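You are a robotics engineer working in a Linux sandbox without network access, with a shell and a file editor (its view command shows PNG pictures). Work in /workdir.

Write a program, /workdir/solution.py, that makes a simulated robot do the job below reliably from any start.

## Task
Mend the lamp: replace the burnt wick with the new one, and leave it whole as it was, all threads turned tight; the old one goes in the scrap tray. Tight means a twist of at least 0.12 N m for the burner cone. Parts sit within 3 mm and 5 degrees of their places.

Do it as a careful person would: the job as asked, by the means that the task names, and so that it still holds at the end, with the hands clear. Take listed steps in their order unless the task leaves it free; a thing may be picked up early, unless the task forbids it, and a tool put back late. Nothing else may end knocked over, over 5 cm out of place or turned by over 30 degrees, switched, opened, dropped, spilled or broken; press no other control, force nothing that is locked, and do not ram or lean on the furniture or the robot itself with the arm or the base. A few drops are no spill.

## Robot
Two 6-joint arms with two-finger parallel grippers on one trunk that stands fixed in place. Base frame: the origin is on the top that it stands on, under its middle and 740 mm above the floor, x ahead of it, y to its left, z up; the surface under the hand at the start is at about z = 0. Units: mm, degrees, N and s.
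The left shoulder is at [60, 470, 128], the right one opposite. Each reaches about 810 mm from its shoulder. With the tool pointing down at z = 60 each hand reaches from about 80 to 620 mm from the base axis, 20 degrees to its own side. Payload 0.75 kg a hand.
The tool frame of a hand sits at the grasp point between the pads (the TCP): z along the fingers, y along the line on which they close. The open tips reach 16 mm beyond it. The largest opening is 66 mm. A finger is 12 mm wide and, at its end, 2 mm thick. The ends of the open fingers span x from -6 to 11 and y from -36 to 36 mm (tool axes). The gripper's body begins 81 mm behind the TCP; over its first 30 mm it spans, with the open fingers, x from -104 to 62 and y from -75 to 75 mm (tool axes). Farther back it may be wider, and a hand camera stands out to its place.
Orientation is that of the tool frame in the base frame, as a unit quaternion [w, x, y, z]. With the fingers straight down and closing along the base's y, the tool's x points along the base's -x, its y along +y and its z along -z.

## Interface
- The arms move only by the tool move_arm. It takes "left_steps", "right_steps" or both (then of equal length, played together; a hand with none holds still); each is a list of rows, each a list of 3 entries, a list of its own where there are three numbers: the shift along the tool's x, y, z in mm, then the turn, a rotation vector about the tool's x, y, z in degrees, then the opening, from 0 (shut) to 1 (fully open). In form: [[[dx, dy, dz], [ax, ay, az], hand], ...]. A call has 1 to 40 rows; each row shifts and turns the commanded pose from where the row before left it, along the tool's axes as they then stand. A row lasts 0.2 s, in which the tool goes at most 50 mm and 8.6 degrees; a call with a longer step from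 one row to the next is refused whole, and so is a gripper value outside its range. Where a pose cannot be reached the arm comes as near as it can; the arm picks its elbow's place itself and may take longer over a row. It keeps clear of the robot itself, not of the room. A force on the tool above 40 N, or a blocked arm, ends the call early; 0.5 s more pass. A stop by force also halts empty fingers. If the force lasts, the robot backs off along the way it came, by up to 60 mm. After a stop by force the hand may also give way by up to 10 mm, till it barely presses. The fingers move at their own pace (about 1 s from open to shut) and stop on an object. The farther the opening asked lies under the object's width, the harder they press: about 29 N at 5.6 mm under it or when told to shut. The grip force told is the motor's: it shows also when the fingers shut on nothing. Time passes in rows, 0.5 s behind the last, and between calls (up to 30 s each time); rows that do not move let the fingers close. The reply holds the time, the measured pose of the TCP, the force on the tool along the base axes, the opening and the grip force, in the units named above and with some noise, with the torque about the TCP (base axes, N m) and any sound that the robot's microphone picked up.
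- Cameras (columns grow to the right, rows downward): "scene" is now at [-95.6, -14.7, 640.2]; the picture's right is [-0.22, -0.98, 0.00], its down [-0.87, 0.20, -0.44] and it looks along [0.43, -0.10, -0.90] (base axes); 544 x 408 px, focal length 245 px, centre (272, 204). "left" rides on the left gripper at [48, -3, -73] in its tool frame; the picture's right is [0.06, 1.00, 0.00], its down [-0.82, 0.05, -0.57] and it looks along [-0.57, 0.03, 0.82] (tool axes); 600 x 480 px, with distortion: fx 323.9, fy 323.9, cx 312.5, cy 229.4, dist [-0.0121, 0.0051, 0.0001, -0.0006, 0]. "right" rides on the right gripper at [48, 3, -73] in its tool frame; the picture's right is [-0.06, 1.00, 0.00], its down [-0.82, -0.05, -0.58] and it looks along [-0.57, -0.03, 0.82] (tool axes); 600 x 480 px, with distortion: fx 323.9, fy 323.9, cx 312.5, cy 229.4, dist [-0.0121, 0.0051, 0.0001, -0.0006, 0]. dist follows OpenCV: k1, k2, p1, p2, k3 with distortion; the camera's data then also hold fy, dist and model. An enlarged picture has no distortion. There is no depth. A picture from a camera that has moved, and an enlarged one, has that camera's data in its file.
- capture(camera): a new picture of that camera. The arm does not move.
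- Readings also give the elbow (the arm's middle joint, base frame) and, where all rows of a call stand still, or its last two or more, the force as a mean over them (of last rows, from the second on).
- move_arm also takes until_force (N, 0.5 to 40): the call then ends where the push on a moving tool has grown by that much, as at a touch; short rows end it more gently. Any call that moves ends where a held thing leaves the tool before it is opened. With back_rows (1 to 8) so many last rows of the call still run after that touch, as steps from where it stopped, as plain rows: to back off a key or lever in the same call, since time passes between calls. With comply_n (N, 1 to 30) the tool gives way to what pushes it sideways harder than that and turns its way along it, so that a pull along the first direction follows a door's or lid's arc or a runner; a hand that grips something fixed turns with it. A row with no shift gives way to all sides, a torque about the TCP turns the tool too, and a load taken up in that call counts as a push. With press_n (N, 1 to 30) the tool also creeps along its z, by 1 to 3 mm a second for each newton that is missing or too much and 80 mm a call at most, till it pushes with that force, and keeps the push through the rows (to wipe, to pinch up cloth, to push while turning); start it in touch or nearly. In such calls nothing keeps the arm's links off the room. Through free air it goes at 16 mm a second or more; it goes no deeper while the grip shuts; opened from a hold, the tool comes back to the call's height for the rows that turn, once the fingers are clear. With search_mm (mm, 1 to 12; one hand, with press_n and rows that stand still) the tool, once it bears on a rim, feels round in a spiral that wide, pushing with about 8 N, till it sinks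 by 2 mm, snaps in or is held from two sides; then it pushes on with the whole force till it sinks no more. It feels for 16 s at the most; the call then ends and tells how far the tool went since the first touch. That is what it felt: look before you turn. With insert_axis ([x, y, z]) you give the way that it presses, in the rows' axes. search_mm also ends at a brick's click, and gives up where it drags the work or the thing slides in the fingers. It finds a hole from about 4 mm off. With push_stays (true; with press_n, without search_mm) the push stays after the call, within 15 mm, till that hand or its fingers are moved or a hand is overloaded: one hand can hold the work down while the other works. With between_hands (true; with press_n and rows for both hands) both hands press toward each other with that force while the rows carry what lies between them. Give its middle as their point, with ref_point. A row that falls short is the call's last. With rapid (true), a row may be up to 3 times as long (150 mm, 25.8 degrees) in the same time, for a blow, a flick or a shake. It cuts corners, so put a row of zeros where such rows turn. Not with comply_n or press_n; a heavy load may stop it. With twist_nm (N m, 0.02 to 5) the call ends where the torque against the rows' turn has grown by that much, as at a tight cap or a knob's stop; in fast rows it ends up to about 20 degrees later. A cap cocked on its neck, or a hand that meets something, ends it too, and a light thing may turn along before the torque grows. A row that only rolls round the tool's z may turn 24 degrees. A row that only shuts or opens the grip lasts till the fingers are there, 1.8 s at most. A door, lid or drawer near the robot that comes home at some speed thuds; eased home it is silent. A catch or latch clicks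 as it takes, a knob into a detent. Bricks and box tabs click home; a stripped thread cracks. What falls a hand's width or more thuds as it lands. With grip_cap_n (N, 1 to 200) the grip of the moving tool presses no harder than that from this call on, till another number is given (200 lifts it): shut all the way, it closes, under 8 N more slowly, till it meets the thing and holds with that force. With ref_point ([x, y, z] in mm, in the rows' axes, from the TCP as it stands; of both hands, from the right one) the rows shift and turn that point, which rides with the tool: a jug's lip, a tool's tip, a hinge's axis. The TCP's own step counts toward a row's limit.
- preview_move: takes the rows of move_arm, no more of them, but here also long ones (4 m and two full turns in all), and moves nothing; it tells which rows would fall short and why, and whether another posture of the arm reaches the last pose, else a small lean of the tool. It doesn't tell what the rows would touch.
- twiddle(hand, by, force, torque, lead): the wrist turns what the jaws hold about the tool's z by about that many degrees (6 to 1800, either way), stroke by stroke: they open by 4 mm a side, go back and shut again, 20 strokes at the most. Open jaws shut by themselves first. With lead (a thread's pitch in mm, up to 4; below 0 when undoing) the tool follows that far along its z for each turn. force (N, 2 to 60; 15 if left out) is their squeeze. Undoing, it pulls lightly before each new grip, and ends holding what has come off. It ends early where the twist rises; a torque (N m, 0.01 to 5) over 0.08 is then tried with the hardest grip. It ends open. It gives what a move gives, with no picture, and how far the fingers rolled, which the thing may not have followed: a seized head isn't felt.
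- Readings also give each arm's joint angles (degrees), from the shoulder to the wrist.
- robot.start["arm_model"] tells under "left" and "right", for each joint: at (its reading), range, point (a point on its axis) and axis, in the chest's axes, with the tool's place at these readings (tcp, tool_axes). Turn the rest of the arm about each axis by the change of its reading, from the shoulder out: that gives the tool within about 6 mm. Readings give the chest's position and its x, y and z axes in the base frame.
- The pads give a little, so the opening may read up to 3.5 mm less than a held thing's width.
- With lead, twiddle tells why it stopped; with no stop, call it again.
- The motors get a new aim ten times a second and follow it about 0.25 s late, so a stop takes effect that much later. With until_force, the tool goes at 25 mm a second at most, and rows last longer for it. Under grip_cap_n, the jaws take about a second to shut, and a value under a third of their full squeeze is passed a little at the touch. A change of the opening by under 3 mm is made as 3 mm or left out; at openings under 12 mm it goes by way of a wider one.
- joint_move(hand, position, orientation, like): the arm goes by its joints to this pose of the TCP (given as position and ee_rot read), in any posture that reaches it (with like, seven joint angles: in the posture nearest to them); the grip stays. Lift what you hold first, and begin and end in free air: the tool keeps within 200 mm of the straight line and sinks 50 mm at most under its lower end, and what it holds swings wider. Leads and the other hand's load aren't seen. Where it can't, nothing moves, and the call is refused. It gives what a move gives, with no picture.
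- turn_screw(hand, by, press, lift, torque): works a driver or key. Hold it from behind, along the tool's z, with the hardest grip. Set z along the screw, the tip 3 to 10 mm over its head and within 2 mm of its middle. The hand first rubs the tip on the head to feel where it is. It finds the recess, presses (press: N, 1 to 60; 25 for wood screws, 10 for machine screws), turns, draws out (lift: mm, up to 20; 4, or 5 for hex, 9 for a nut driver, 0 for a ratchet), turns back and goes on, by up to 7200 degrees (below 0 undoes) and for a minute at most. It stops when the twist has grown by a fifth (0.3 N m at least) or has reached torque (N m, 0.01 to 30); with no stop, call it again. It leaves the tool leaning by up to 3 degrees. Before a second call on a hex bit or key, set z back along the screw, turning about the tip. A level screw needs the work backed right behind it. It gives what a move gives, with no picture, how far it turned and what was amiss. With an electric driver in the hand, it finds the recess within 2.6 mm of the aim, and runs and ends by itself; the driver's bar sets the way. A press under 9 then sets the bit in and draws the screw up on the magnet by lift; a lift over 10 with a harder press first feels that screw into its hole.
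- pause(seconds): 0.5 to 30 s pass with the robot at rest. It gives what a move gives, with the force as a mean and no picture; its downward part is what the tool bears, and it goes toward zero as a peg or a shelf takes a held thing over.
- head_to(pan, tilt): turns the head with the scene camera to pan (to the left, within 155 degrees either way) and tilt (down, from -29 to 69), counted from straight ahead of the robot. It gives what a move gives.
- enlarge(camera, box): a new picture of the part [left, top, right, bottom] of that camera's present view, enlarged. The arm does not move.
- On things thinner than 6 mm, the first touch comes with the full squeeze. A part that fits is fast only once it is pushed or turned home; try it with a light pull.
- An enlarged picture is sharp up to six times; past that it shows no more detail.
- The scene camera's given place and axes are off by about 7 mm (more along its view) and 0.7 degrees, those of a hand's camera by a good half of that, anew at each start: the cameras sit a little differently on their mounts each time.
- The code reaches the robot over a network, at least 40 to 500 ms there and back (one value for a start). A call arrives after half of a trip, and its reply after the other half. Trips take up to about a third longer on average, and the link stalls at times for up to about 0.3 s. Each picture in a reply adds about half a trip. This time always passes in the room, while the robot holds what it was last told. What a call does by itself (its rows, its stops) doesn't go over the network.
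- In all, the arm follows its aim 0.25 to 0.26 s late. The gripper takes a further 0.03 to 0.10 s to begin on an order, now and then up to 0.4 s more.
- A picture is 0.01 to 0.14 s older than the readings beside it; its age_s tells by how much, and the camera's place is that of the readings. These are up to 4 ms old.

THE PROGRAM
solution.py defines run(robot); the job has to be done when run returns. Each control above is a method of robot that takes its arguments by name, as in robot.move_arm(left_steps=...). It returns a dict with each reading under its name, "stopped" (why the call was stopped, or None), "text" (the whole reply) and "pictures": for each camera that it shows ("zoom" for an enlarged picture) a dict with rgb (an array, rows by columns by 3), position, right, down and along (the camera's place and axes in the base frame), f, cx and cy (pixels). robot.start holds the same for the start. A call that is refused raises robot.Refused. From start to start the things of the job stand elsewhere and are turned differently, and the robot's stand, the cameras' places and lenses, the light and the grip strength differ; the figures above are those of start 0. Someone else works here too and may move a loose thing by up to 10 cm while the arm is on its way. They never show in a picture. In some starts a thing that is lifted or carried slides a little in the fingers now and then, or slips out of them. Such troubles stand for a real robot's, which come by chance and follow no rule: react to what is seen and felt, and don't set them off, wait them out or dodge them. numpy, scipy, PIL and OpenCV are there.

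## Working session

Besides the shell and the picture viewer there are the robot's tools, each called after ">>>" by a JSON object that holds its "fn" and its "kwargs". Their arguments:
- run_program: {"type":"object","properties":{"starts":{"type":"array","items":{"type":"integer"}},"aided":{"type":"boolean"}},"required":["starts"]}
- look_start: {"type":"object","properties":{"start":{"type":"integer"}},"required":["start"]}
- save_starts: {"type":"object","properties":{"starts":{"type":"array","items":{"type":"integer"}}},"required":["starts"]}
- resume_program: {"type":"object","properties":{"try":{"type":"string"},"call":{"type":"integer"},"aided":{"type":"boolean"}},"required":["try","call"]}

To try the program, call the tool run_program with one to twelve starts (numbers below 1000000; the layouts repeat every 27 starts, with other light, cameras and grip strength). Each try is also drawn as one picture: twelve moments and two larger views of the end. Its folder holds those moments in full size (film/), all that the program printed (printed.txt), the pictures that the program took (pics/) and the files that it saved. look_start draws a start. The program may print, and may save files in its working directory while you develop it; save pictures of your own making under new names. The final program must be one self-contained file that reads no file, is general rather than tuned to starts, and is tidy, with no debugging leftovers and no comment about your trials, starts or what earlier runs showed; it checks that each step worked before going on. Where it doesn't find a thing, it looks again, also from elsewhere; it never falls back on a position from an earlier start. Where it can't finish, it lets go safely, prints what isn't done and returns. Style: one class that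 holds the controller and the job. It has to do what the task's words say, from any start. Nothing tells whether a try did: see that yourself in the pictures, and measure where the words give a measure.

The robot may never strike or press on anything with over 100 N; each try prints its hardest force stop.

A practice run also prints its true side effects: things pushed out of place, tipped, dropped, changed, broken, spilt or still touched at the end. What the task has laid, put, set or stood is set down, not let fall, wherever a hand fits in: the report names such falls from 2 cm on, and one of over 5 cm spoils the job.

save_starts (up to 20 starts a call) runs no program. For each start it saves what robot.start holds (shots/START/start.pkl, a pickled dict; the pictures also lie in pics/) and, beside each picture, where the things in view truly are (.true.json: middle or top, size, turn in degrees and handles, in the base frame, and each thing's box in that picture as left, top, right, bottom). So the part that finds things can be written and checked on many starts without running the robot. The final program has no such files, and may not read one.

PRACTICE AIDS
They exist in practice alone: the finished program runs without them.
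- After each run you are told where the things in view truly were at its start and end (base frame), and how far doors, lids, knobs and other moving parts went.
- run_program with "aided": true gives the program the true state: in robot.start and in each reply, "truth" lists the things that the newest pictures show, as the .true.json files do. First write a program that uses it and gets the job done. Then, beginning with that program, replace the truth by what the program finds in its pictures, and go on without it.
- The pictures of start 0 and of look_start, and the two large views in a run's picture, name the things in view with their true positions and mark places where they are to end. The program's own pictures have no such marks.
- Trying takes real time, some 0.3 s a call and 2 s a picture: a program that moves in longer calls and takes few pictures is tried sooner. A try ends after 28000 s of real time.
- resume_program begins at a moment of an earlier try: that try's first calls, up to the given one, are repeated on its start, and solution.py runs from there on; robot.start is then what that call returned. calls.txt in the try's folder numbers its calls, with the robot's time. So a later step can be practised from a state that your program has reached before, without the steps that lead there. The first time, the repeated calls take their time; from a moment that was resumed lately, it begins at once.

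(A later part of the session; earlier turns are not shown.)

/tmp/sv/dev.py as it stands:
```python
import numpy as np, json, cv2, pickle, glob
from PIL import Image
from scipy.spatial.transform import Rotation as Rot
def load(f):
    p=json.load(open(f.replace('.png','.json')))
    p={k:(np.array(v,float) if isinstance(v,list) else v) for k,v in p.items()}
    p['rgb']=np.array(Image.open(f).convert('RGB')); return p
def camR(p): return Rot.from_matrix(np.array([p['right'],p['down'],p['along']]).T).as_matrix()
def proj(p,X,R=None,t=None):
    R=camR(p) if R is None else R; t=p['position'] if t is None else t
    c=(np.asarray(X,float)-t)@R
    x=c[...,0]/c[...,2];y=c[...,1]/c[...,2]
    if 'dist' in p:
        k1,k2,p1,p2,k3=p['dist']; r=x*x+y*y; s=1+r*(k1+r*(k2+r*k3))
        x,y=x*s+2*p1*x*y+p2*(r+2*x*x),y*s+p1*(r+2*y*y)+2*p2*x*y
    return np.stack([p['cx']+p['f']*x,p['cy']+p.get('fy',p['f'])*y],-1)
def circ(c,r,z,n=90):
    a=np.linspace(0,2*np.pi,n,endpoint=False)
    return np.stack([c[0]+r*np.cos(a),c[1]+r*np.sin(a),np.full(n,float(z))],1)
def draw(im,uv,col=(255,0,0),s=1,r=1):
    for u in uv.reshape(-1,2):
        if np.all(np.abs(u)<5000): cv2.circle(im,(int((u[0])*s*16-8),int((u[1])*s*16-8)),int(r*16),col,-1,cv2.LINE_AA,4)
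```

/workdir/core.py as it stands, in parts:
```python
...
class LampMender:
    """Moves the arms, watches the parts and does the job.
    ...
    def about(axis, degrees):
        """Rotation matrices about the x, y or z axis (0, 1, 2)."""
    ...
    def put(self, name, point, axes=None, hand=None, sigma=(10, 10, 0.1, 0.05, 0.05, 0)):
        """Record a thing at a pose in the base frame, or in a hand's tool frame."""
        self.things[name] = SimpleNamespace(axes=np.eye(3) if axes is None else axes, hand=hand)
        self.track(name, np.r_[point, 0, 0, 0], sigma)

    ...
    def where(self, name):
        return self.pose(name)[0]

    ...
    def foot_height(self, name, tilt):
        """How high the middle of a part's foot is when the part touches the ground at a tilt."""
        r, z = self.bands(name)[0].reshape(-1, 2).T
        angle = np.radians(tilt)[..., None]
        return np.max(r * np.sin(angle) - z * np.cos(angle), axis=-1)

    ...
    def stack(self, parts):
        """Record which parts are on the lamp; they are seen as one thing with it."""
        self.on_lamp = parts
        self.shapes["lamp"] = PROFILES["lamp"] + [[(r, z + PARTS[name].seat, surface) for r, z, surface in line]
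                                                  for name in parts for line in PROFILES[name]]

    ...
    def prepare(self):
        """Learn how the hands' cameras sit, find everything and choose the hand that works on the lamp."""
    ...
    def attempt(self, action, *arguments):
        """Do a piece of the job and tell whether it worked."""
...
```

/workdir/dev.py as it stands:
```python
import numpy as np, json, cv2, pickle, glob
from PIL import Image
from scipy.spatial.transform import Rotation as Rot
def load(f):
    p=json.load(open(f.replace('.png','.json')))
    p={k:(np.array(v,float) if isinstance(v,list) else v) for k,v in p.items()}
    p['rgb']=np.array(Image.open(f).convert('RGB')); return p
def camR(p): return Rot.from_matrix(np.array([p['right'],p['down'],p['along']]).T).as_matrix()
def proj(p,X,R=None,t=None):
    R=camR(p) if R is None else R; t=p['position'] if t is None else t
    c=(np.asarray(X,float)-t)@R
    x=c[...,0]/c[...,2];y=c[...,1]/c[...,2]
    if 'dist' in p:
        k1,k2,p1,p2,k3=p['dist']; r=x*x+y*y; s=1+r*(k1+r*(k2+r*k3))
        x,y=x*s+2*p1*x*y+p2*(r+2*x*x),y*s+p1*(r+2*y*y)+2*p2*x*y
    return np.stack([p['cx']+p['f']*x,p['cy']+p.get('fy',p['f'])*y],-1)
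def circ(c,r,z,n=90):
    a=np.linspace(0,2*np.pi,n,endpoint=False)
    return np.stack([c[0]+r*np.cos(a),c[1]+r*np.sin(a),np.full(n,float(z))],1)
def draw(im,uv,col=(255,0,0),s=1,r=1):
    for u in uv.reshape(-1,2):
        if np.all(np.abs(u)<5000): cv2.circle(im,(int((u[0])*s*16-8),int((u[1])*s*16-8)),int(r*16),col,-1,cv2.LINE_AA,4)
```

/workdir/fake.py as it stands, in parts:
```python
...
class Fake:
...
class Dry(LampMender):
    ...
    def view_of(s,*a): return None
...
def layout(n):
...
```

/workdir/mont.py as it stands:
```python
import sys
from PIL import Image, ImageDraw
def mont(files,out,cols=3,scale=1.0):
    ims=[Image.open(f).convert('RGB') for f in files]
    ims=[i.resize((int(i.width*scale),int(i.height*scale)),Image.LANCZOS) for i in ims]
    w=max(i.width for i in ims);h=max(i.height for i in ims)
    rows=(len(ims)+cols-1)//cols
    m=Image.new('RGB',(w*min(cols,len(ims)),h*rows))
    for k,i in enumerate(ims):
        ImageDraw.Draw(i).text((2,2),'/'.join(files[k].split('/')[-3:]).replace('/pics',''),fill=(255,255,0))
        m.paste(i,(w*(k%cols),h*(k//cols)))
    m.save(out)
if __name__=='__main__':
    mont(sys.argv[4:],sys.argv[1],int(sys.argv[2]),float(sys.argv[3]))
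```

>>> {"fn": "run_program", "kwargs": {"starts": [216,217,218,219,220,221,222,223,224,225,226,227]}}

```text
start 216: the program ran to its end; ended at 936 s after 467 calls; force stops 0; side effects: none; picture: runs/033_start216/film.png
truly, at the start (base frame, mm): blue lamp base middle [213.0, 139.0, 67.0], turned -74.0 degrees; new wick middle [212.0, -83.0, 26.0], turned 77.0 degrees; glass chimney middle [213.0, 139.0, 175.0], turned -74.0 degrees; lamp shade middle [213.0, 139.0, 165.0], turned -74.0 degrees; scrap tray top [31.0, -156.0, 4.0], turned -64.0 degrees; leaflet middle [300.0, 490.0, 133.0], turned -70.0 degrees
truly, at the end (base frame, mm): blue lamp base middle [212.0, 142.0, 67.0], turned -75.0 degrees; new wick middle [212.0, 141.0, 126.0], turned 89.0 degrees; glass chimney middle [213.0, 141.0, 175.0], turned -105.0 degrees; lamp shade middle [213.0, 142.0, 165.0], turned -89.0 degrees; burner cone middle [212.0, 142.0, 128.0], turned 110.0 degrees; burnt wick middle [44.0, -151.0, 12.0], turned 78.0 degrees; scrap tray top [31.0, -156.0, 4.0], turned -64.0 degrees; leaflet middle [300.0, 490.0, 133.0], turned -70.0 degrees
The chimney has slipped out of the fingers
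The lamp is mended and the burnt wick is in the tray.

start 217: the program ran to its end; ended at 788 s after 458 calls; force stops 0; side effects: none; picture: runs/033_start217/film.png
truly, at the start (base frame, mm): blue lamp base middle [57.0, 189.0, 67.0], turned -103.0 degrees; new wick middle [158.0, 69.0, 26.0], turned 9.0 degrees; glass chimney middle [57.0, 189.0, 175.0], turned -103.0 degrees; lamp shade middle [57.0, 189.0, 165.0], turned -103.0 degrees; scrap tray top [231.0, -233.0, 4.0], turned -129.0 degrees; leaflet middle [333.0, 275.0, 133.0], turned -94.0 degrees; scrap tray middle [231.0, -233.0, 11.0], turned -129.0 degrees
truly, at the end (base frame, mm): blue lamp base middle [57.0, 190.0, 67.0], turned -103.0 degrees; new wick middle [57.0, 190.0, 126.0], turned -21.0 degrees; glass chimney middle [56.0, 190.0, 175.0], turned -105.0 degrees; lamp shade middle [55.0, 190.0, 165.0], turned -89.0 degrees; burner cone middle [57.0, 190.0, 128.0], turned 77.0 degrees; burnt wick middle [229.0, -234.0, 12.0], turned -146.0 degrees; scrap tray top [231.0, -233.0, 4.0], turned -129.0 degrees; leaflet middle [333.0, 275.0, 133.0], turned -94.0 degrees; scrap tray middle [231.0, -233.0, 11.0], turned -129.0 degrees
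The cone is not where it was
The lamp is mended and the burnt wick is in the tray.

start 218: the program ran to its end; ended at 707 s after 431 calls; force stops 0; side effects: none; picture: runs/033_start218/film.png
truly, at the start (base frame, mm): blue lamp base middle [104.0, 139.0, 67.0], turned -147.0 degrees; new wick middle [262.0, -55.0, 26.0], turned 27.0 degrees; glass chimney middle [104.0, 139.0, 175.0], turned -147.0 degrees; lamp shade middle [104.0, 139.0, 165.0], turned -147.0 degrees; scrap tray top [40.0, -208.0, 4.0], turned -119.0 degrees; leaflet middle [454.0, 420.0, 133.0], turned -97.0 degrees
truly, at the end (base frame, mm): blue lamp base middle [102.0, 145.0, 67.0], turned -150.0 degrees; new wick middle [101.0, 146.0, 126.0], turned 27.0 degrees; glass chimney middle [102.0, 146.0, 175.0], turned -168.0 degrees; lamp shade middle [102.0, 146.0, 165.0], turned -153.0 degrees; burner cone middle [102.0, 145.0, 128.0], turned 52.0 degrees; burnt wick middle [42.0, -198.0, 12.0], turned 163.0 degrees; scrap tray top [40.0, -208.0, 4.0], turned -119.0 degrees; leaflet middle [454.0, 420.0, 133.0], turned -97.0 degrees; scrap tray middle [40.0, -208.0, 11.0], turned -119.0 degrees
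The lamp is mended and the burnt wick is in the tray.

start 219: the program ran to its end; ended at 698 s after 438 calls; force stops 0; side effects: none; picture: runs/033_start219/film.png
truly, at the start (base frame, mm): blue lamp base middle [160.0, 154.0, 67.0], turned -29.0 degrees; new wick middle [121.0, -37.0, 26.0], turned 77.0 degrees; glass chimney middle [160.0, 154.0, 175.0], turned -29.0 degrees; lamp shade middle [160.0, 154.0, 165.0], turned -29.0 degrees; scrap tray top [195.0, -222.0, 4.0], turned -101.0 degrees; leaflet middle [457.0, 319.0, 133.0], turned -102.0 degrees; scrap tray middle [195.0, -222.0, 11.0], turned -101.0 degrees
truly, at the end (base frame, mm): blue lamp base middle [158.0, 157.0, 67.0], turned -29.0 degrees; new wick middle [158.0, 157.0, 126.0], turned 99.0 degrees; glass chimney middle [157.0, 157.0, 175.0], turned -24.0 degrees; lamp shade middle [157.0, 157.0, 165.0], turned -24.0 degrees; burner cone middle [158.0, 157.0, 128.0], turned 171.0 degrees; burnt wick middle [190.0, -206.0, 12.0], turned 22.0 degrees; scrap tray top [195.0, -222.0, 4.0], turned -101.0 degrees; leaflet middle [457.0, 319.0, 133.0], turned -102.0 degrees; scrap tray middle [195.0, -222.0, 11.0], turned -101.0 degrees
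The lamp is mended and the burnt wick is in the tray.

start 220: the program ran to its end; ended at 973 s after 467 calls; force stops 0; side effects: none; picture: runs/033_start220/film.png
truly, at the start (base frame, mm): blue lamp base middle [17.0, 138.0, 67.0], turned -91.0 degrees; new wick middle [138.0, -140.0, 8.0], turned -3.0 degrees; glass chimney middle [17.0, 138.0, 175.0], turned -91.0 degrees; lamp shade middle [17.0, 138.0, 165.0], turned -91.0 degrees; burner cone middle [17.0, 138.0, 128.0], turned -91.0 degrees; scrap tray top [195.0, 175.0, 4.0], turned -176.0 degrees; leaflet middle [445.0, 413.0, 133.0], turned -76.0 degrees; scrap tray middle [195.0, 175.0, 11.0], turned -176.0 degrees
truly, at the end (base frame, mm): blue lamp base middle [16.0, 142.0, 67.0], turned -90.0 degrees; new wick middle [16.0, 142.0, 126.0], turned -61.0 degrees; glass chimney middle [17.0, 143.0, 175.0], turned -72.0 degrees; lamp shade middle [18.0, 142.0, 165.0], turned -82.0 degrees; burner cone middle [16.0, 142.0, 128.0], turned 128.0 degrees; burnt wick middle [210.0, 172.0, 12.0], turned 81.0 degrees; scrap tray top [195.0, 175.0, 4.0], turned -176.0 degrees; leaflet middle [445.0, 413.0, 133.0], turned -76.0 degrees; scrap tray middle [195.0, 175.0, 11.0], turned -176.0 degrees
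The lamp is mended and the burnt wick is in the tray.

start 221: the program ran to its end; ended at 851 s after 460 calls; force stops 0; side effects: none; picture: runs/033_start221/film.png
truly, at the start (base frame, mm): blue lamp base middle [76.0, 189.0, 67.0], turned -109.0 degrees; new wick middle [263.0, 3.0, 26.0], turned -47.0 degrees; glass chimney middle [76.0, 189.0, 175.0], turned -109.0 degrees; lamp shade middle [76.0, 189.0, 165.0], turned -109.0 degrees; scrap tray top [241.0, -202.0, 4.0], turned -98.0 degrees; leaflet middle [380.0, 457.0, 133.0], turned -85.0 degrees; scrap tray middle [241.0, -202.0, 11.0], turned -98.0 degrees
truly, at the end (base frame, mm): blue lamp base middle [74.0, 194.0, 67.0], turned -108.0 degrees; new wick middle [74.0, 193.0, 126.0], turned -67.0 degrees; glass chimney middle [73.0, 193.0, 175.0], turned -105.0 degrees; lamp shade middle [72.0, 193.0, 165.0], turned -108.0 degrees; burner cone middle [74.0, 194.0, 128.0], turned 91.0 degrees; burnt wick middle [233.0, -177.0, 12.0], turned 118.0 degrees; scrap tray top [241.0, -202.0, 4.0], turned -98.0 degrees; leaflet middle [380.0, 457.0, 133.0], turned -85.0 degrees; scrap tray middle [241.0, -202.0, 11.0], turned -98.0 degrees
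The lamp is mended and the burnt wick is in the tray.

start 222: the program ran to its end; ended at 747 s after 417 calls; force stops 0; side effects: none; picture: runs/033_start222/film.png
truly, at the start (base frame, mm): blue lamp base middle [258.0, -47.0, 67.0], turned -20.0 degrees; new wick middle [138.0, 126.0, 26.0], turned 43.0 degrees; glass chimney middle [258.0, -47.0, 175.0], turned -20.0 degrees; lamp shade middle [258.0, -47.0, 165.0], turned -20.0 degrees; burner cone middle [258.0, -47.0, 128.0], turned -20.0 degrees; scrap tray top [217.0, -242.0, 4.0], turned -102.0 degrees; scrap tray middle [217.0, -242.0, 11.0], turned -102.0 degrees; leaflet middle [450.0, 367.0, 133.0], turned -97.0 degrees
truly, at the end (base frame, mm): blue lamp base middle [257.0, -57.0, 67.0], turned -22.0 degrees; new wick middle [257.0, -56.0, 126.0], turned 25.0 degrees; glass chimney middle [256.0, -56.0, 175.0], turned -154.0 degrees; lamp shade middle [255.0, -56.0, 165.0], turned -35.0 degrees; burnt wick middle [213.0, -240.0, 12.0], turned -135.0 degrees; scrap tray top [217.0, -242.0, 4.0], turned -102.0 degrees; leaflet middle [450.0, 367.0, 133.0], turned -97.0 degrees; scrap tray middle [217.0, -242.0, 11.0], turned -102.0 degrees
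The lamp is mended and the burnt wick is in the tray.

start 223: the program ran to its end; ended at 705 s after 423 calls; force stops 0; side effects: none; picture: runs/033_start223/film.png
truly, at the start (base frame, mm): blue lamp base middle [75.0, 218.0, 67.0], turned -164.0 degrees; new wick middle [106.0, 54.0, 26.0], turned 117.0 degrees; glass chimney middle [75.0, 218.0, 175.0], turned -164.0 degrees; lamp shade middle [75.0, 218.0, 165.0], turned -164.0 degrees; scrap tray top [128.0, -160.0, 4.0], turned 84.0 degrees; leaflet middle [373.0, 464.0, 133.0], turned -102.0 degrees
truly, at the end (base frame, mm): blue lamp base middle [75.0, 224.0, 67.0], turned -164.0 degrees; new wick middle [74.0, 225.0, 126.0], turned 97.0 degrees; glass chimney middle [75.0, 224.0, 175.0], turned -155.0 degrees; lamp shade middle [75.0, 224.0, 165.0], turned -169.0 degrees; burner cone middle [75.0, 224.0, 128.0], turned 43.0 degrees; burnt wick middle [119.0, -150.0, 12.0], turned -150.0 degrees; scrap tray top [128.0, -160.0, 4.0], turned 84.0 degrees; leaflet middle [373.0, 464.0, 133.0], turned -102.0 degrees; scrap tray middle [128.0, -160.0, 11.0], turned 84.0 degrees
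The lamp is mended and the burnt wick is in the tray.

start 224: the program ran to its end; ended at 728 s after 414 calls; force stops 0; side effects: none; picture: runs/033_start224/film.png
truly, at the start (base frame, mm): blue lamp base middle [26.0, 134.0, 67.0], turned -72.0 degrees; new wick middle [127.0, 142.0, 26.0], turned -42.0 degrees; glass chimney middle [26.0, 134.0, 175.0], turned -72.0 degrees; lamp shade middle [26.0, 134.0, 165.0], turned -72.0 degrees; scrap tray top [201.0, -198.0, 4.0], turned -75.0 degrees; leaflet middle [332.0, 429.0, 133.0], turned -94.0 degrees; scrap tray middle [201.0, -198.0, 11.0], turned -75.0 degrees
truly, at the end (base frame, mm): blue lamp base middle [24.0, 137.0, 67.0], turned -74.0 degrees; new wick middle [24.0, 137.0, 126.0], turned 22.0 degrees; glass chimney middle [25.0, 137.0, 175.0], turned -74.0 degrees; lamp shade middle [25.0, 137.0, 165.0], turned -73.0 degrees; burner cone middle [24.0, 137.0, 128.0], turned 126.0 degrees; burnt wick middle [198.0, -191.0, 12.0], turned -179.0 degrees; scrap tray top [201.0, -198.0, 4.0], turned -75.0 degrees; leaflet middle [332.0, 429.0, 133.0], turned -94.0 degrees; scrap tray middle [201.0, -198.0, 11.0], turned -75.0 degrees
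The lamp is mended and the burnt wick is in the tray.

start 225: the program ran to its end; ended at 769 s after 469 calls; force stops 0; side effects: none; picture: runs/033_start225/film.png
truly, at the start (base frame, mm): blue lamp base middle [101.0, 147.0, 67.0], turned -35.0 degrees; new wick middle [137.0, -14.0, 26.0], turned -173.0 degrees; glass chimney middle [101.0, 147.0, 175.0], turned -35.0 degrees; lamp shade middle [101.0, 147.0, 165.0], turned -35.0 degrees; scrap tray top [181.0, -161.0, 4.0], turned -126.0 degrees; leaflet middle [354.0, 469.0, 133.0], turned -100.0 degrees
truly, at the end (base frame, mm): blue lamp base middle [99.0, 158.0, 67.0], turned -36.0 degrees; new wick middle [99.0, 158.0, 126.0], turned -175.0 degrees; glass chimney middle [98.0, 158.0, 175.0], turned -42.0 degrees; lamp shade middle [97.0, 158.0, 165.0], turned -35.0 degrees; burner cone middle [99.0, 158.0, 128.0], turned 165.0 degrees; burnt wick middle [170.0, -144.0, 12.0], turned 19.0 degrees; scrap tray top [181.0, -161.0, 4.0], turned -126.0 degrees; leaflet middle [354.0, 469.0, 133.0], turned -100.0 degrees; scrap tray middle [181.0, -161.0, 11.0], turned -126.0 degrees
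The lamp is mended and the burnt wick is in the tray.

start 226: the program ran to its end; ended at 835 s after 516 calls; force stops 0; side effects: none; picture: runs/033_start226/film.png
truly, at the start (base frame, mm): blue lamp base middle [201.0, 113.0, 67.0], turned -17.0 degrees; new wick middle [240.0, -69.0, 26.0], turned 114.0 degrees; glass chimney middle [201.0, 113.0, 175.0], turned -17.0 degrees; lamp shade middle [201.0, 113.0, 165.0], turned -17.0 degrees; scrap tray top [166.0, -267.0, 4.0], turned -58.0 degrees; leaflet middle [463.0, 361.0, 133.0], turned -91.0 degrees; scrap tray middle [166.0, -267.0, 11.0], turned -58.0 degrees
truly, at the end (base frame, mm): blue lamp base middle [198.0, 117.0, 67.0], turned -21.0 degrees; new wick middle [198.0, 117.0, 126.0], turned 115.0 degrees; glass chimney middle [197.0, 117.0, 175.0], turned -11.0 degrees; lamp shade middle [199.0, 117.0, 165.0], turned -13.0 degrees; burner cone middle [198.0, 117.0, 128.0], turned -180.0 degrees; burnt wick middle [163.0, -264.0, 12.0], turned -37.0 degrees; scrap tray top [166.0, -267.0, 4.0], turned -58.0 degrees; leaflet middle [463.0, 361.0, 133.0], turned -91.0 degrees; scrap tray middle [166.0, -267.0, 11.0], turned -58.0 degrees
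The lamp is mended and the burnt wick is in the tray.

start 227: the program ran to its end; ended at 1503 s after 880 calls; force stops 1, the hardest at 45 N; side effects: none; picture: runs/033_start227/film.png
truly, at the start (base frame, mm): blue lamp base middle [214.0, 57.0, 67.0], turned -96.0 degrees; new wick middle [16.0, -134.0, 26.0], turned 87.0 degrees; glass chimney middle [214.0, 57.0, 175.0], turned -96.0 degrees; lamp shade middle [214.0, 57.0, 165.0], turned -96.0 degrees; burner cone middle [214.0, 57.0, 128.0], turned -96.0 degrees; scrap tray top [131.0, -297.0, 4.0], turned -172.0 degrees; leaflet middle [410.0, 315.0, 133.0], turned -86.0 degrees; scrap tray middle [131.0, -297.0, 11.0], turned -172.0 degrees
truly, at the end (base frame, mm): blue lamp base middle [210.0, 49.0, 67.0], turned -94.0 degrees; glass chimney middle [288.0, -76.0, 63.0], turned -35.0 degrees; lamp shade middle [77.0, 155.0, 38.0], turned -100.0 degrees; burner cone middle [210.0, 49.0, 128.0], turned 112.0 degrees; burnt wick middle [126.0, -300.0, 12.0], turned -81.0 degrees; scrap tray top [130.0, -297.0, 4.0], turned -172.0 degrees; leaflet middle [410.0, 315.0, 133.0], turned -86.0 degrees; scrap tray middle [130.0, -297.0, 11.0], turned -172.0 degrees
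The chimney has slipped out of the fingers
The lamp or something else has stopped the left hand
The chimney is not where it was
The chimney has slipped out of the fingers
Trouble: the chimney could not be brought to the lamp
Not done: chimney to the lamp, shade to the lamp
```

```bash
cd /workdir; ls runs/033_start227; head -3 runs/033_start227/calls.txt; wc -l runs/033_start227/calls.txt; ls runs/033_start227/pics/*.png | wc -l; ls runs/033_start227/film
```

```text
calls.txt
film
film.png
pics
printed.txt
solution.py
1 3.6 s move_arm
2 6.7 s move_arm
3 7.9 s move_arm
880 runs/033_start227/calls.txt
156
00_0s.png
01_72s.png
02_108s.png
03_185s.png
04_259s.png
05_402s.png
06_568s.png
07_826s.png
08_951s.png
09_1169s.png
10_1340s.png
11_1503s.png
```

View /workdir/runs/033_start227/film.png

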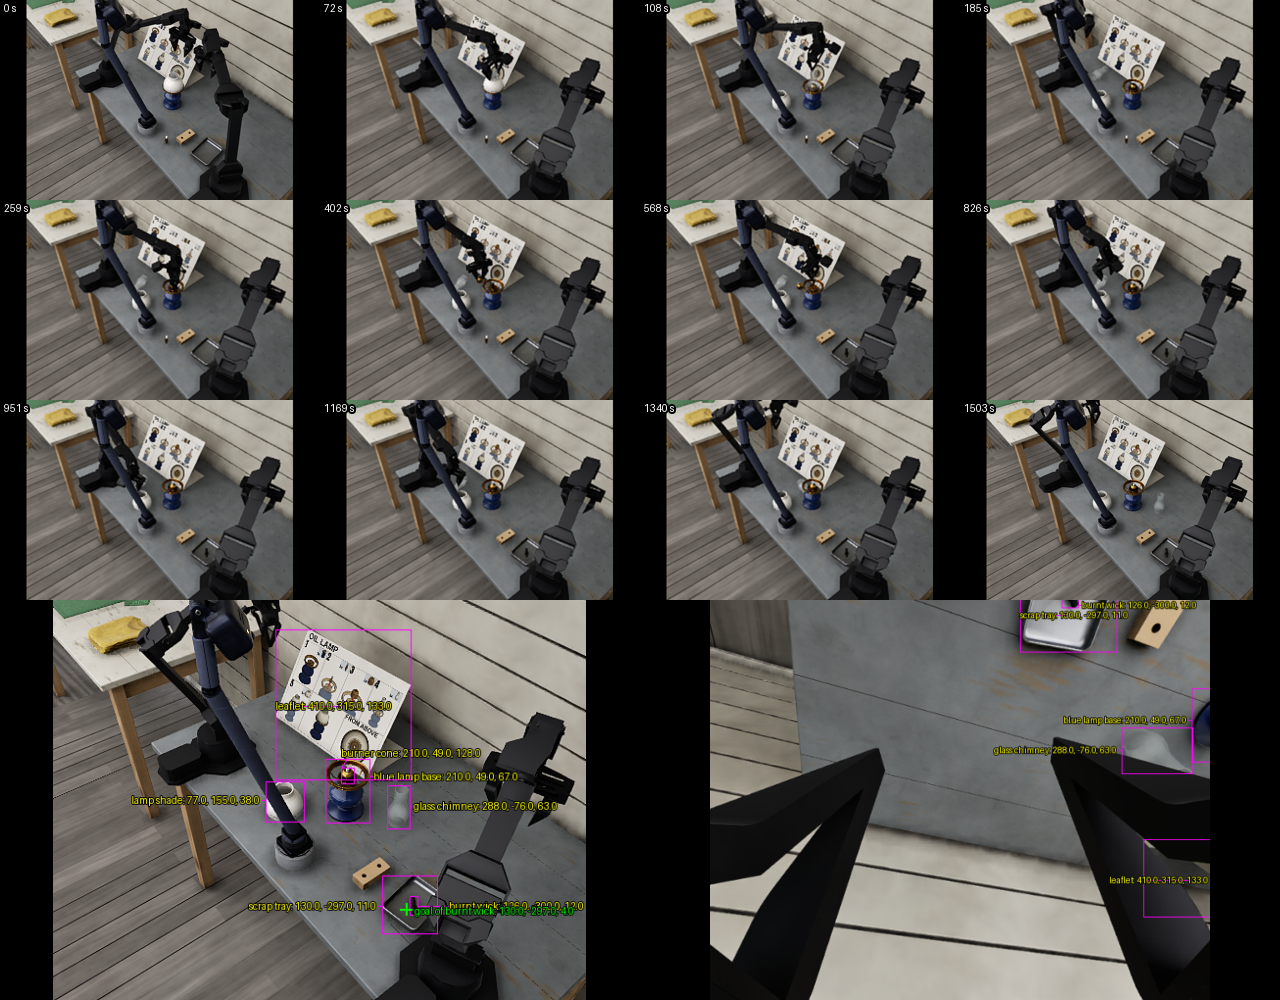

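```bash
cd /workdir && grep -n capture runs/033_start227/calls.txt | awk '{printf "%d:c%s/%ds ", NR, $1, $2}' | sed 's/c[0-9]*://g' | tr ' ' '\n' | tail -95 | tr '\n' ' '; echo; ls runs/033_start227/pics/*.png | sed -n '60,64p;150,156p'; python3 mont.py v.png 8 0.36 $(ls runs/033_start227/pics/*.png | tail -92 | head -48)
```

```text
59:348/625s 60:350/628s 61:358/637s 62:373/655s 63:392/696s 64:408/736s 65:435/784s 66:458/815s 67:462/830s 68:464/832s 69:467/836s 70:472/845s 71:485/861s 72:488/866s 73:490/868s 74:501/890s 75:503/893s 76:505/895s 77:508/900s 78:510/902s 79:511/902s 80:515/923s 81:517/925s 82:520/929s 83:525/937s 84:538/954s 85:541/957s 86:543/959s 87:548/965s 88:553/973s 89:565/989s 90:568/992s 91:571/995s 92:575/1000s 93:580/1007s 94:593/1024s 95:596/1027s 96:598/1029s 97:602/1034s 98:607/1042s 99:620/1058s 100:623/1061s 101:625/1063s 102:630/1069s 103:635/1077s 104:649/1095s 105:652/1098s 106:654/1099s 107:658/1104s 108:663/1112s 109:676/1129s 110:679/1132s 111:681/1134s 112:684/1138s 113:689/1146s 114:702/1163s 115:705/1166s 116:707/1167s 117:711/1173s 118:716/1180s 119:729/1197s 120:732/1201s 121:734/1203s 122:738/1208s 123:744/1225s 124:757/1242s 125:763/1253s 126:767/1260s 127:769/1262s 128:771/1265s 129:774/1269s 130:776/1271s 131:777/1272s 132:780/1302s 133:783/1310s 134:785/1312s 135:788/1316s 136:797/1333s 137:801/1340s 138:803/1342s 139:805/1345s 140:808/1349s 141:810/1352s 142:811/1352s 143:814/1384s 144:817/1396s 145:821/1400s 146:825/1405s 147:830/1419s 148:845/1437s 149:849/1449s 150:851/1451s 151:858/1459s 152:864/1476s 153:876/1491s 
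runs/033_start227/pics/380_left.png
runs/033_start227/pics/384_left.png
runs/033_start227/pics/389_left.png
runs/033_start227/pics/391_left.png
runs/033_start227/pics/400_left.png
runs/033_start227/pics/885_left.png
runs/033_start227/pics/901_left.png
runs/033_start227/pics/905_right.png
runs/033_start227/pics/907_right.png
runs/033_start227/pics/914_right.png
runs/033_start227/pics/920_right.png
runs/033_start227/pics/932_right.png
```

View /workdir/v.png

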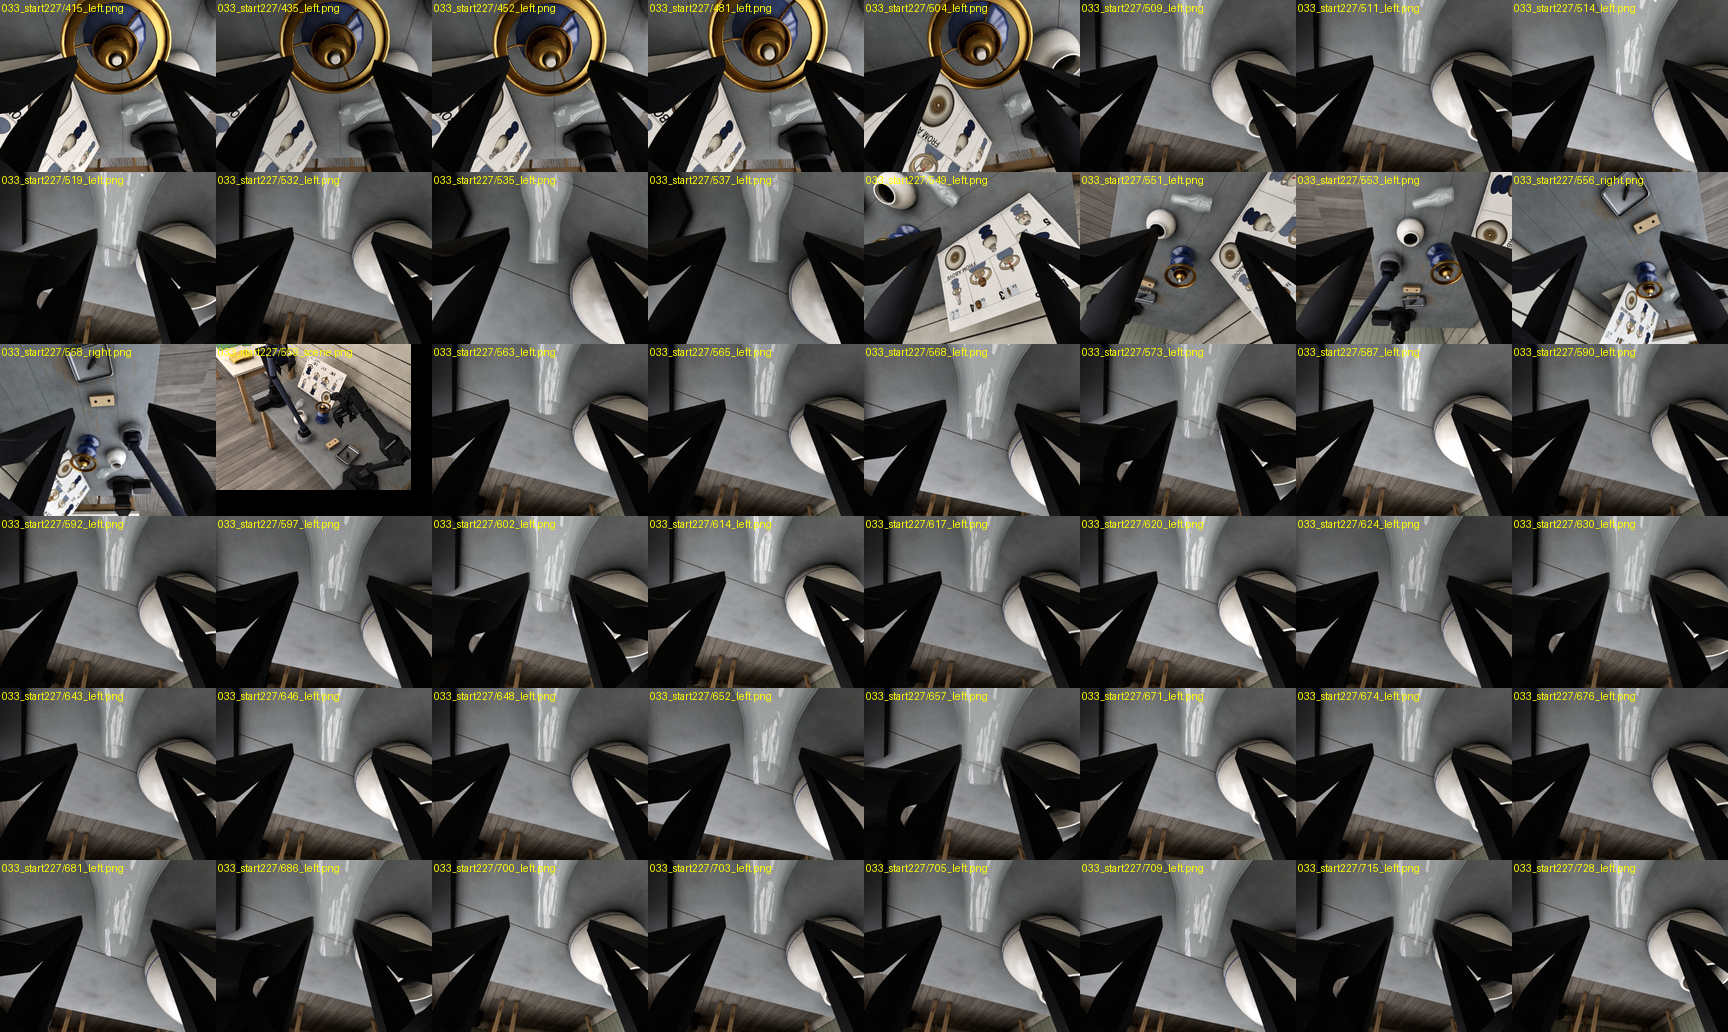

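```bash
cd /workdir && cat fall.py fall.sh; cat fake.py; python3 mont.py v.png 8 0.36 $(ls runs/033_start227/pics/*.png | sed -n '13,36p;125,156p')
```

```text
from fake import *
import copy,io,contextlib,collections
res=collections.defaultdict(list)
for n in map(int,sys.argv[1:]):
    rng=np.random.default_rng(n)
    f=Fake(n); m=Dry(f); f.m=m; f.twists=0; m.T=layout(n); m.note=[]
    m.prepare()
    for name,place in STEPS[:7]:
        if place=='lamp':
            for rep in range(3):
                f.start=None; k=copy.deepcopy(m); k.note=[]
                p0=k.middle(name); del k.things[name]
                for _ in range(200):
                    yaw=rng.uniform(0,360); A=k.about(2,yaw)@k.about(1,LYING[name]); h=k.top(name)
                    p=p0+np.r_[rng.normal(0,{'cone':45,'new wick':30,'chimney':25}[name],2),k.foot_height(name,LYING[name])]-(h/2*A[:,2] if name!='chimney' else 0)*np.array([1,1,0])
                    if min(k.room(np.array([p+t*h*A[:,2] for t in (0,.25,.5,.75,1)])))>k.bands(name)[0][:,0].max(): break
                k.put(name,p,A); t=time.time(); t0=k.robot.t
                with contextlib.redirect_stdout(io.StringIO()) as out: ok=k.attempt(k.bring,name,place)
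                picks=[x for x in k.note if x[:1] in 'LR' and x]
                print(n,name.replace(' ',''),'ok' if ok else 'FAIL',len(picks),'%.0fs'%(time.time()-t),k.middle(name)[:2] if name in k.things else '',*picks[:4],out.getvalue().strip()[-45:],flush=True)
        m.bring(name,place)
python3 fall.py $(seq 0 2 26) > o1.txt 2>&1 & python3 fall.py $(seq 1 2 26) > o2.txt 2>&1; wait
cat o1.txt o2.txt | awk '{k=$2" "$3" "($3=="ok"?$4:$(NF-3)" "$(NF-2)" "$(NF-4)); c[k]++} END{for(k in c) print c[k],k}' | sort -k2
"""Kinematic stand-in for planner checks."""
from core import *
import pickle,json,sys,time,traceback
np.set_printoptions(precision=0,suppress=True,linewidth=200)
class Fake:
    Refused=KeyError
    def __init__(s,n):
        s.start=pickle.load(open(f'shots/{n}/start.pkl','rb')); s.r={k:v for k,v in s.start.items() if k!='pictures'}; s.w=0; s.t=0; s.calls=0
        s.pose={h:(np.array(s.r[h+'_position'],float),Rotation.from_quat(np.roll(s.r[h+'_ee_rot'],-1)).as_matrix()) for h in HANDS}
    def move_arm(s,left_steps=None,right_steps=None,**k):
        h='left' if left_steps else 'right'; rows=left_steps or right_steps; p,A=s.pose[h]
        for d,a,o in rows:
            assert np.linalg.norm(d)<=50 and np.linalg.norm(a)<=24
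            p=p+A@d; A=A@Rotation.from_rotvec(a,degrees=True).as_matrix()
        s.pose[h]=p,A; s.t+=.2*len(rows)+.8; s.calls+=1
        m=s.m; q=m.solve(h,p,A); old=m.joints[h]
        c=q-WEIGHT_LEAD; q=np.clip(old,c-FRICTION_LEAD,c+FRICTION_LEAD); p,A=m.links(h,q)[2:]
        r=dict(s.r); r[h+'_position']=p; r[h+'_ee_rot']=np.roll(Rotation.from_matrix(A).as_quat(),1); r[h+'_grip_width']=66*o if o else s.w
        r['stopped']='twist' if 'twist_nm' in k and s.twists>1 else None; s.twists=getattr(s,'twists',0)+('twist_nm' in k)*(len(rows)>2); r['text']=''; s.r=r
        return r
class Dry(LampMender):
    def snap(s,c): return None
    def measure(s,*a,**k): return True
    def pinpoint(s,h,n): return None
    def view_of(s,*a): return None
    def best_fit(s,*a): return None
    def in_tray(s,h,n): return s.face(h,'tray')
    def turn(s,h,by,*a,**k):
        r=super().turn(h,by,*a,**k); r.twist=.3; r.angle=max(r.angle,270*(not r.done)); return r
    def sits(s,v,n): s.stack(s.on_lamp+[n]); return True
    def squeeze(s,h,n): s.robot.w=PARTS[n].width-1; super().squeeze(h,n)
    def feel_down(s,h,p,A,b): s.move(h,p,A); return 0
    def look_around(s,names,fallen=False):
        s.survey()
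        for n in names: s.put(n,*s.T[n])
    def choose(s,h,points,axes,rises,opening,ignore,costs=0.):
        r=super().choose(h,points,axes,rises,opening,ignore,costs); len(rises)<=2 and s.note.append('%s%.1f'%(h[0]*(3-len(rises)),r[0])); return r
    def pick(s,n,g): s.note.append('%s%.1f/%.0f'%(g.hand[0].upper(),g.cost,np.degrees(np.arccos(-g.axes[2,2])))); return super().pick(n,g)
    def bring(s,n,p): s.note.append('|'+n[:3]); super().bring(n,p)
    def park(s,h,n,t): super().park(h,n,t); s.note.append('@%d,%d'%tuple(s.where(n)[:2].round(-1)))
    def stroke_range(s,h): r=super().stroke_range(h); s.note.append(str(r) if np.ptp(r)<300 else ''); return r
def layout(n):
    T={}
    for c in ('scene','left','right'):
        for t in json.load(open(f'shots/{n}/pics/000_{c}.true.json'))['things']: T[t['name']]=t
    o={}
    for k,t in (('lamp','blue lamp base'),('leaflet','leaflet'),('tray','scrap tray'),('new wick','new wick')):
        t=T.get(t) or dict(centre=[400,450],yaw=-90); o[k]=np.r_[t.get('centre',t.get('top'))[:2],0.],LampMender.about(2,t['yaw'])
        if t.get('tilt'): A=LampMender.about(2,-93)@LampMender.about(1,97); o[k]=np.r_[t['centre'][:2],7.8]-26*A[:,2],A
    y=[y for y in (-70,-120,-170,-20,30) if all(np.hypot(*(o[k][0][:2]-(110,y)))>d for k,d in (('lamp',100),('tray',85),('new wick',40)))]
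    o['block']=np.array([110,(y or [-400])[0],0.]),np.eye(3)
    return o
if __name__=='__main__':
  for n in map(int,sys.argv[1:]):
    f=Fake(n); m=Dry(f); f.m=m; f.twists=0; m.T=layout(n); m.note=[]; t=time.time()
    try: m.mend(); r='ok'
    except (RuntimeError,LookupError) as e: r=repr(e)
    print(n,r,'%.0fs sim %.0fs %d calls'%(time.time()-t,f.t,f.calls),*[x for x in m.note if x],flush=True)
```

View /workdir/v.png

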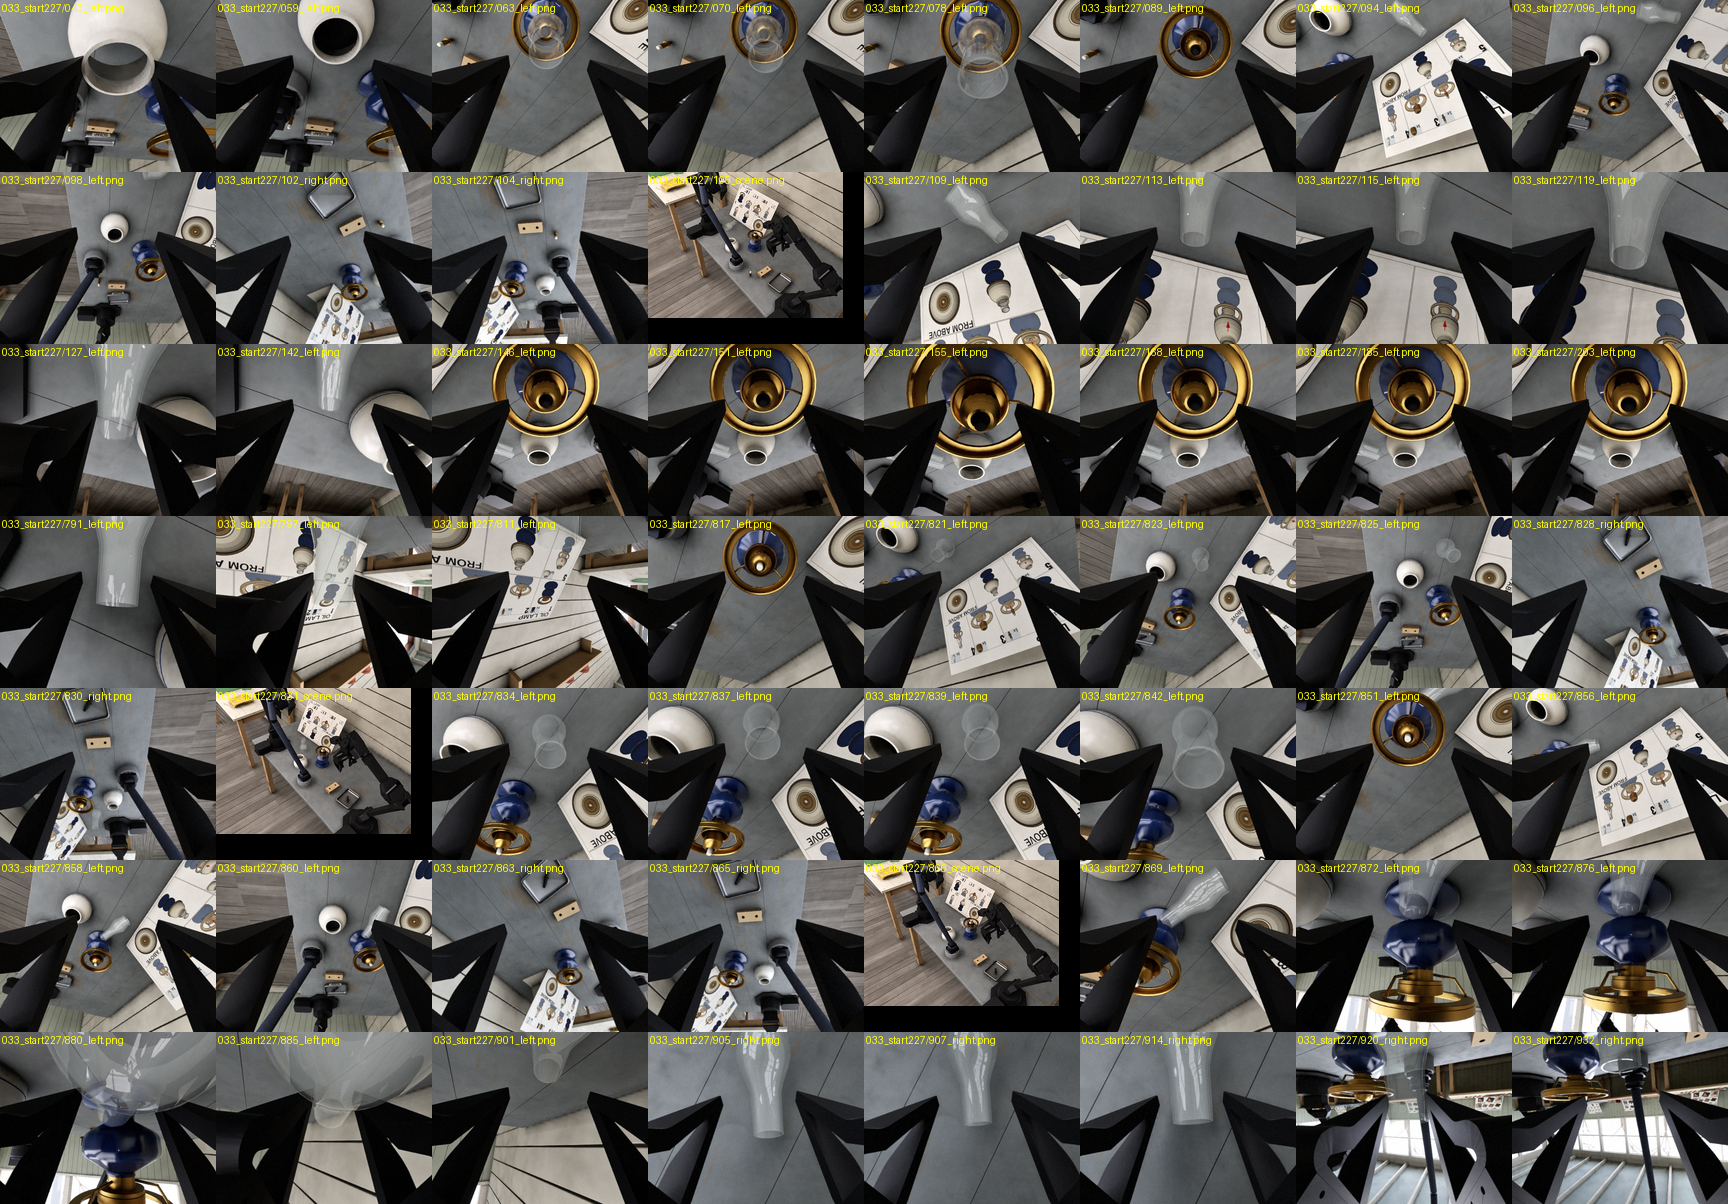

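```bash
cd /workdir && cat > t25.py <<'E'
from fake import *
import dev,copy,io,contextlib
n=11
f=Fake(n); m=Dry(f); f.m=m; f.twists=0; m.T=layout(n); m.note=[]
m.prepare(); f.start=None
m.stack(['new wick','cone']); del m.things['new wick']; m.put('lamp',(210,49,0)); m.put('shade',(77,155,0))
for k in ('532','587','614'):
    p=json.load(open(f'runs/033_start227/pics/{k}_left.json')); print({a:np.round(b,2).tolist() for a,b in p.items() if a in('position','along','down')})
p=dev.load('runs/033_start227/pics/551_left.png'); v=LampMender.view_of(m,'scene',p)
def ground(u,w,z):
    d=v.axes@np.r_[(np.array([u,w])-v.centre)/v.focal,1]; return v.point+d*(z-v.point[2])/d[2]
s=600/216
print('foot',ground((1172-1080)*s,(199-172)*s,28),'top',ground((1212-1080)*s,(205-172)*s,18),'shade',ground((1160-1080)*s,(231-172)*s,76),'lamp',ground((1181-1080)*s,(277-172)*s,134))
E
python3 t25.py
```

```text
{'position': [135.5, 279.4, 152.7], 'down': [-0.79, -0.28, 0.55], 'along': [-0.51, -0.19, -0.84]}
{'position': [138.7, 279.6, 154.0], 'down': [-0.79, -0.29, 0.55], 'along': [-0.51, -0.2, -0.84]}
{'position': [137.5, 278.3, 154.8], 'down': [-0.78, -0.29, 0.55], 'along': [-0.52, -0.21, -0.83]}
foot [ 80. 261.  28.] top [205. 297.  18.] shade [ 81. 165.  76.] lamp [201.  60. 134.]
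```

```bash
cd /workdir && cat > t25.py <<'E'
from fake import *
import dev,copy,io,contextlib
n=11
f=Fake(n); m=Dry(f); f.m=m; f.twists=0; m.T=layout(n); m.note=[]
m.prepare(); f.start=None
m.stack(['new wick','cone']); del m.things['new wick']; m.put('lamp',(210,49,0)); m.put('shade',(77,155,0))
print(m.where('leaflet'),m.where('block'),m.where('tray'))
A=m.about(2,200)@m.about(1,97)
for d in ((0,0,0),(5,5,0),(-5,5,0),(5,-5,0),(-5,-5,0),(0,0,5),(0,0,-5)):
    k=copy.deepcopy(m); k.note=[]
    k.put('chimney',np.array([200+d[0],300+d[1],k.foot_height('chimney',97)]),k.about(2,d[2])@A)
    t=time.time()
    with contextlib.redirect_stdout(io.StringIO()) as out: ok=k.attempt(k.bring,'chimney','lamp')
    print(d,ok,'%.0fs'%(time.time()-t),*[x for x in k.note if x[:1] in 'LR@' and x][:12],flush=True)
E
python3 t25.py
```

```text
[410. 315.   0.] [110. -70.   0.] [ 131. -297.    0.]
(0, 0, 0) True 0s L17.5/39 @200,260 L0.6/0
(5, 5, 0) True 1s L44.7/2 @200,300 L17.5/39 @200,260 L0.6/0
(-5, 5, 0) True 0s L16.9/39 @200,260 L0.6/0
(5, -5, 0) True 1s L44.6/2 @200,300 L17.5/39 @200,260 L0.6/0
(-5, -5, 0) True 1s L45.1/2 @200,300 L17.5/39 @200,260 L0.6/0
(0, 0, 5) True 1s L44.6/2 @200,300 L17.5/39 @200,260 L0.6/0
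(0, 0, -5) True 0s L15.4/39 @200,260 L0.6/0
```

```bash
cd /workdir && sed -n '486,500p' runs/033_start227/calls.txt; cat > solution.py <<'E'
def run(robot):
    print(robot.start['text'][:1500])
    for cam in ('left', 'scene'):
        r = robot.capture(camera=cam)
        print([(t['name'], t.get('centre'), t.get('tilt')) for t in r['truth'] if 'centre' in t])
E
```

```text
486 863.3 s move_arm
487 866.1 s move_arm
488 866.3 s capture
489 867.9 s move_arm
490 868.0 s capture
491 869.6 s move_arm
492 872.1 s move_arm
493 873.1 s move_arm
494 874.1 s move_arm
495 875.6 s move_arm
496 879.2 s move_arm
497 880.5 s move_arm
498 887.4 s move_arm
499 888.6 s move_arm
500 890.5 s move_arm
```

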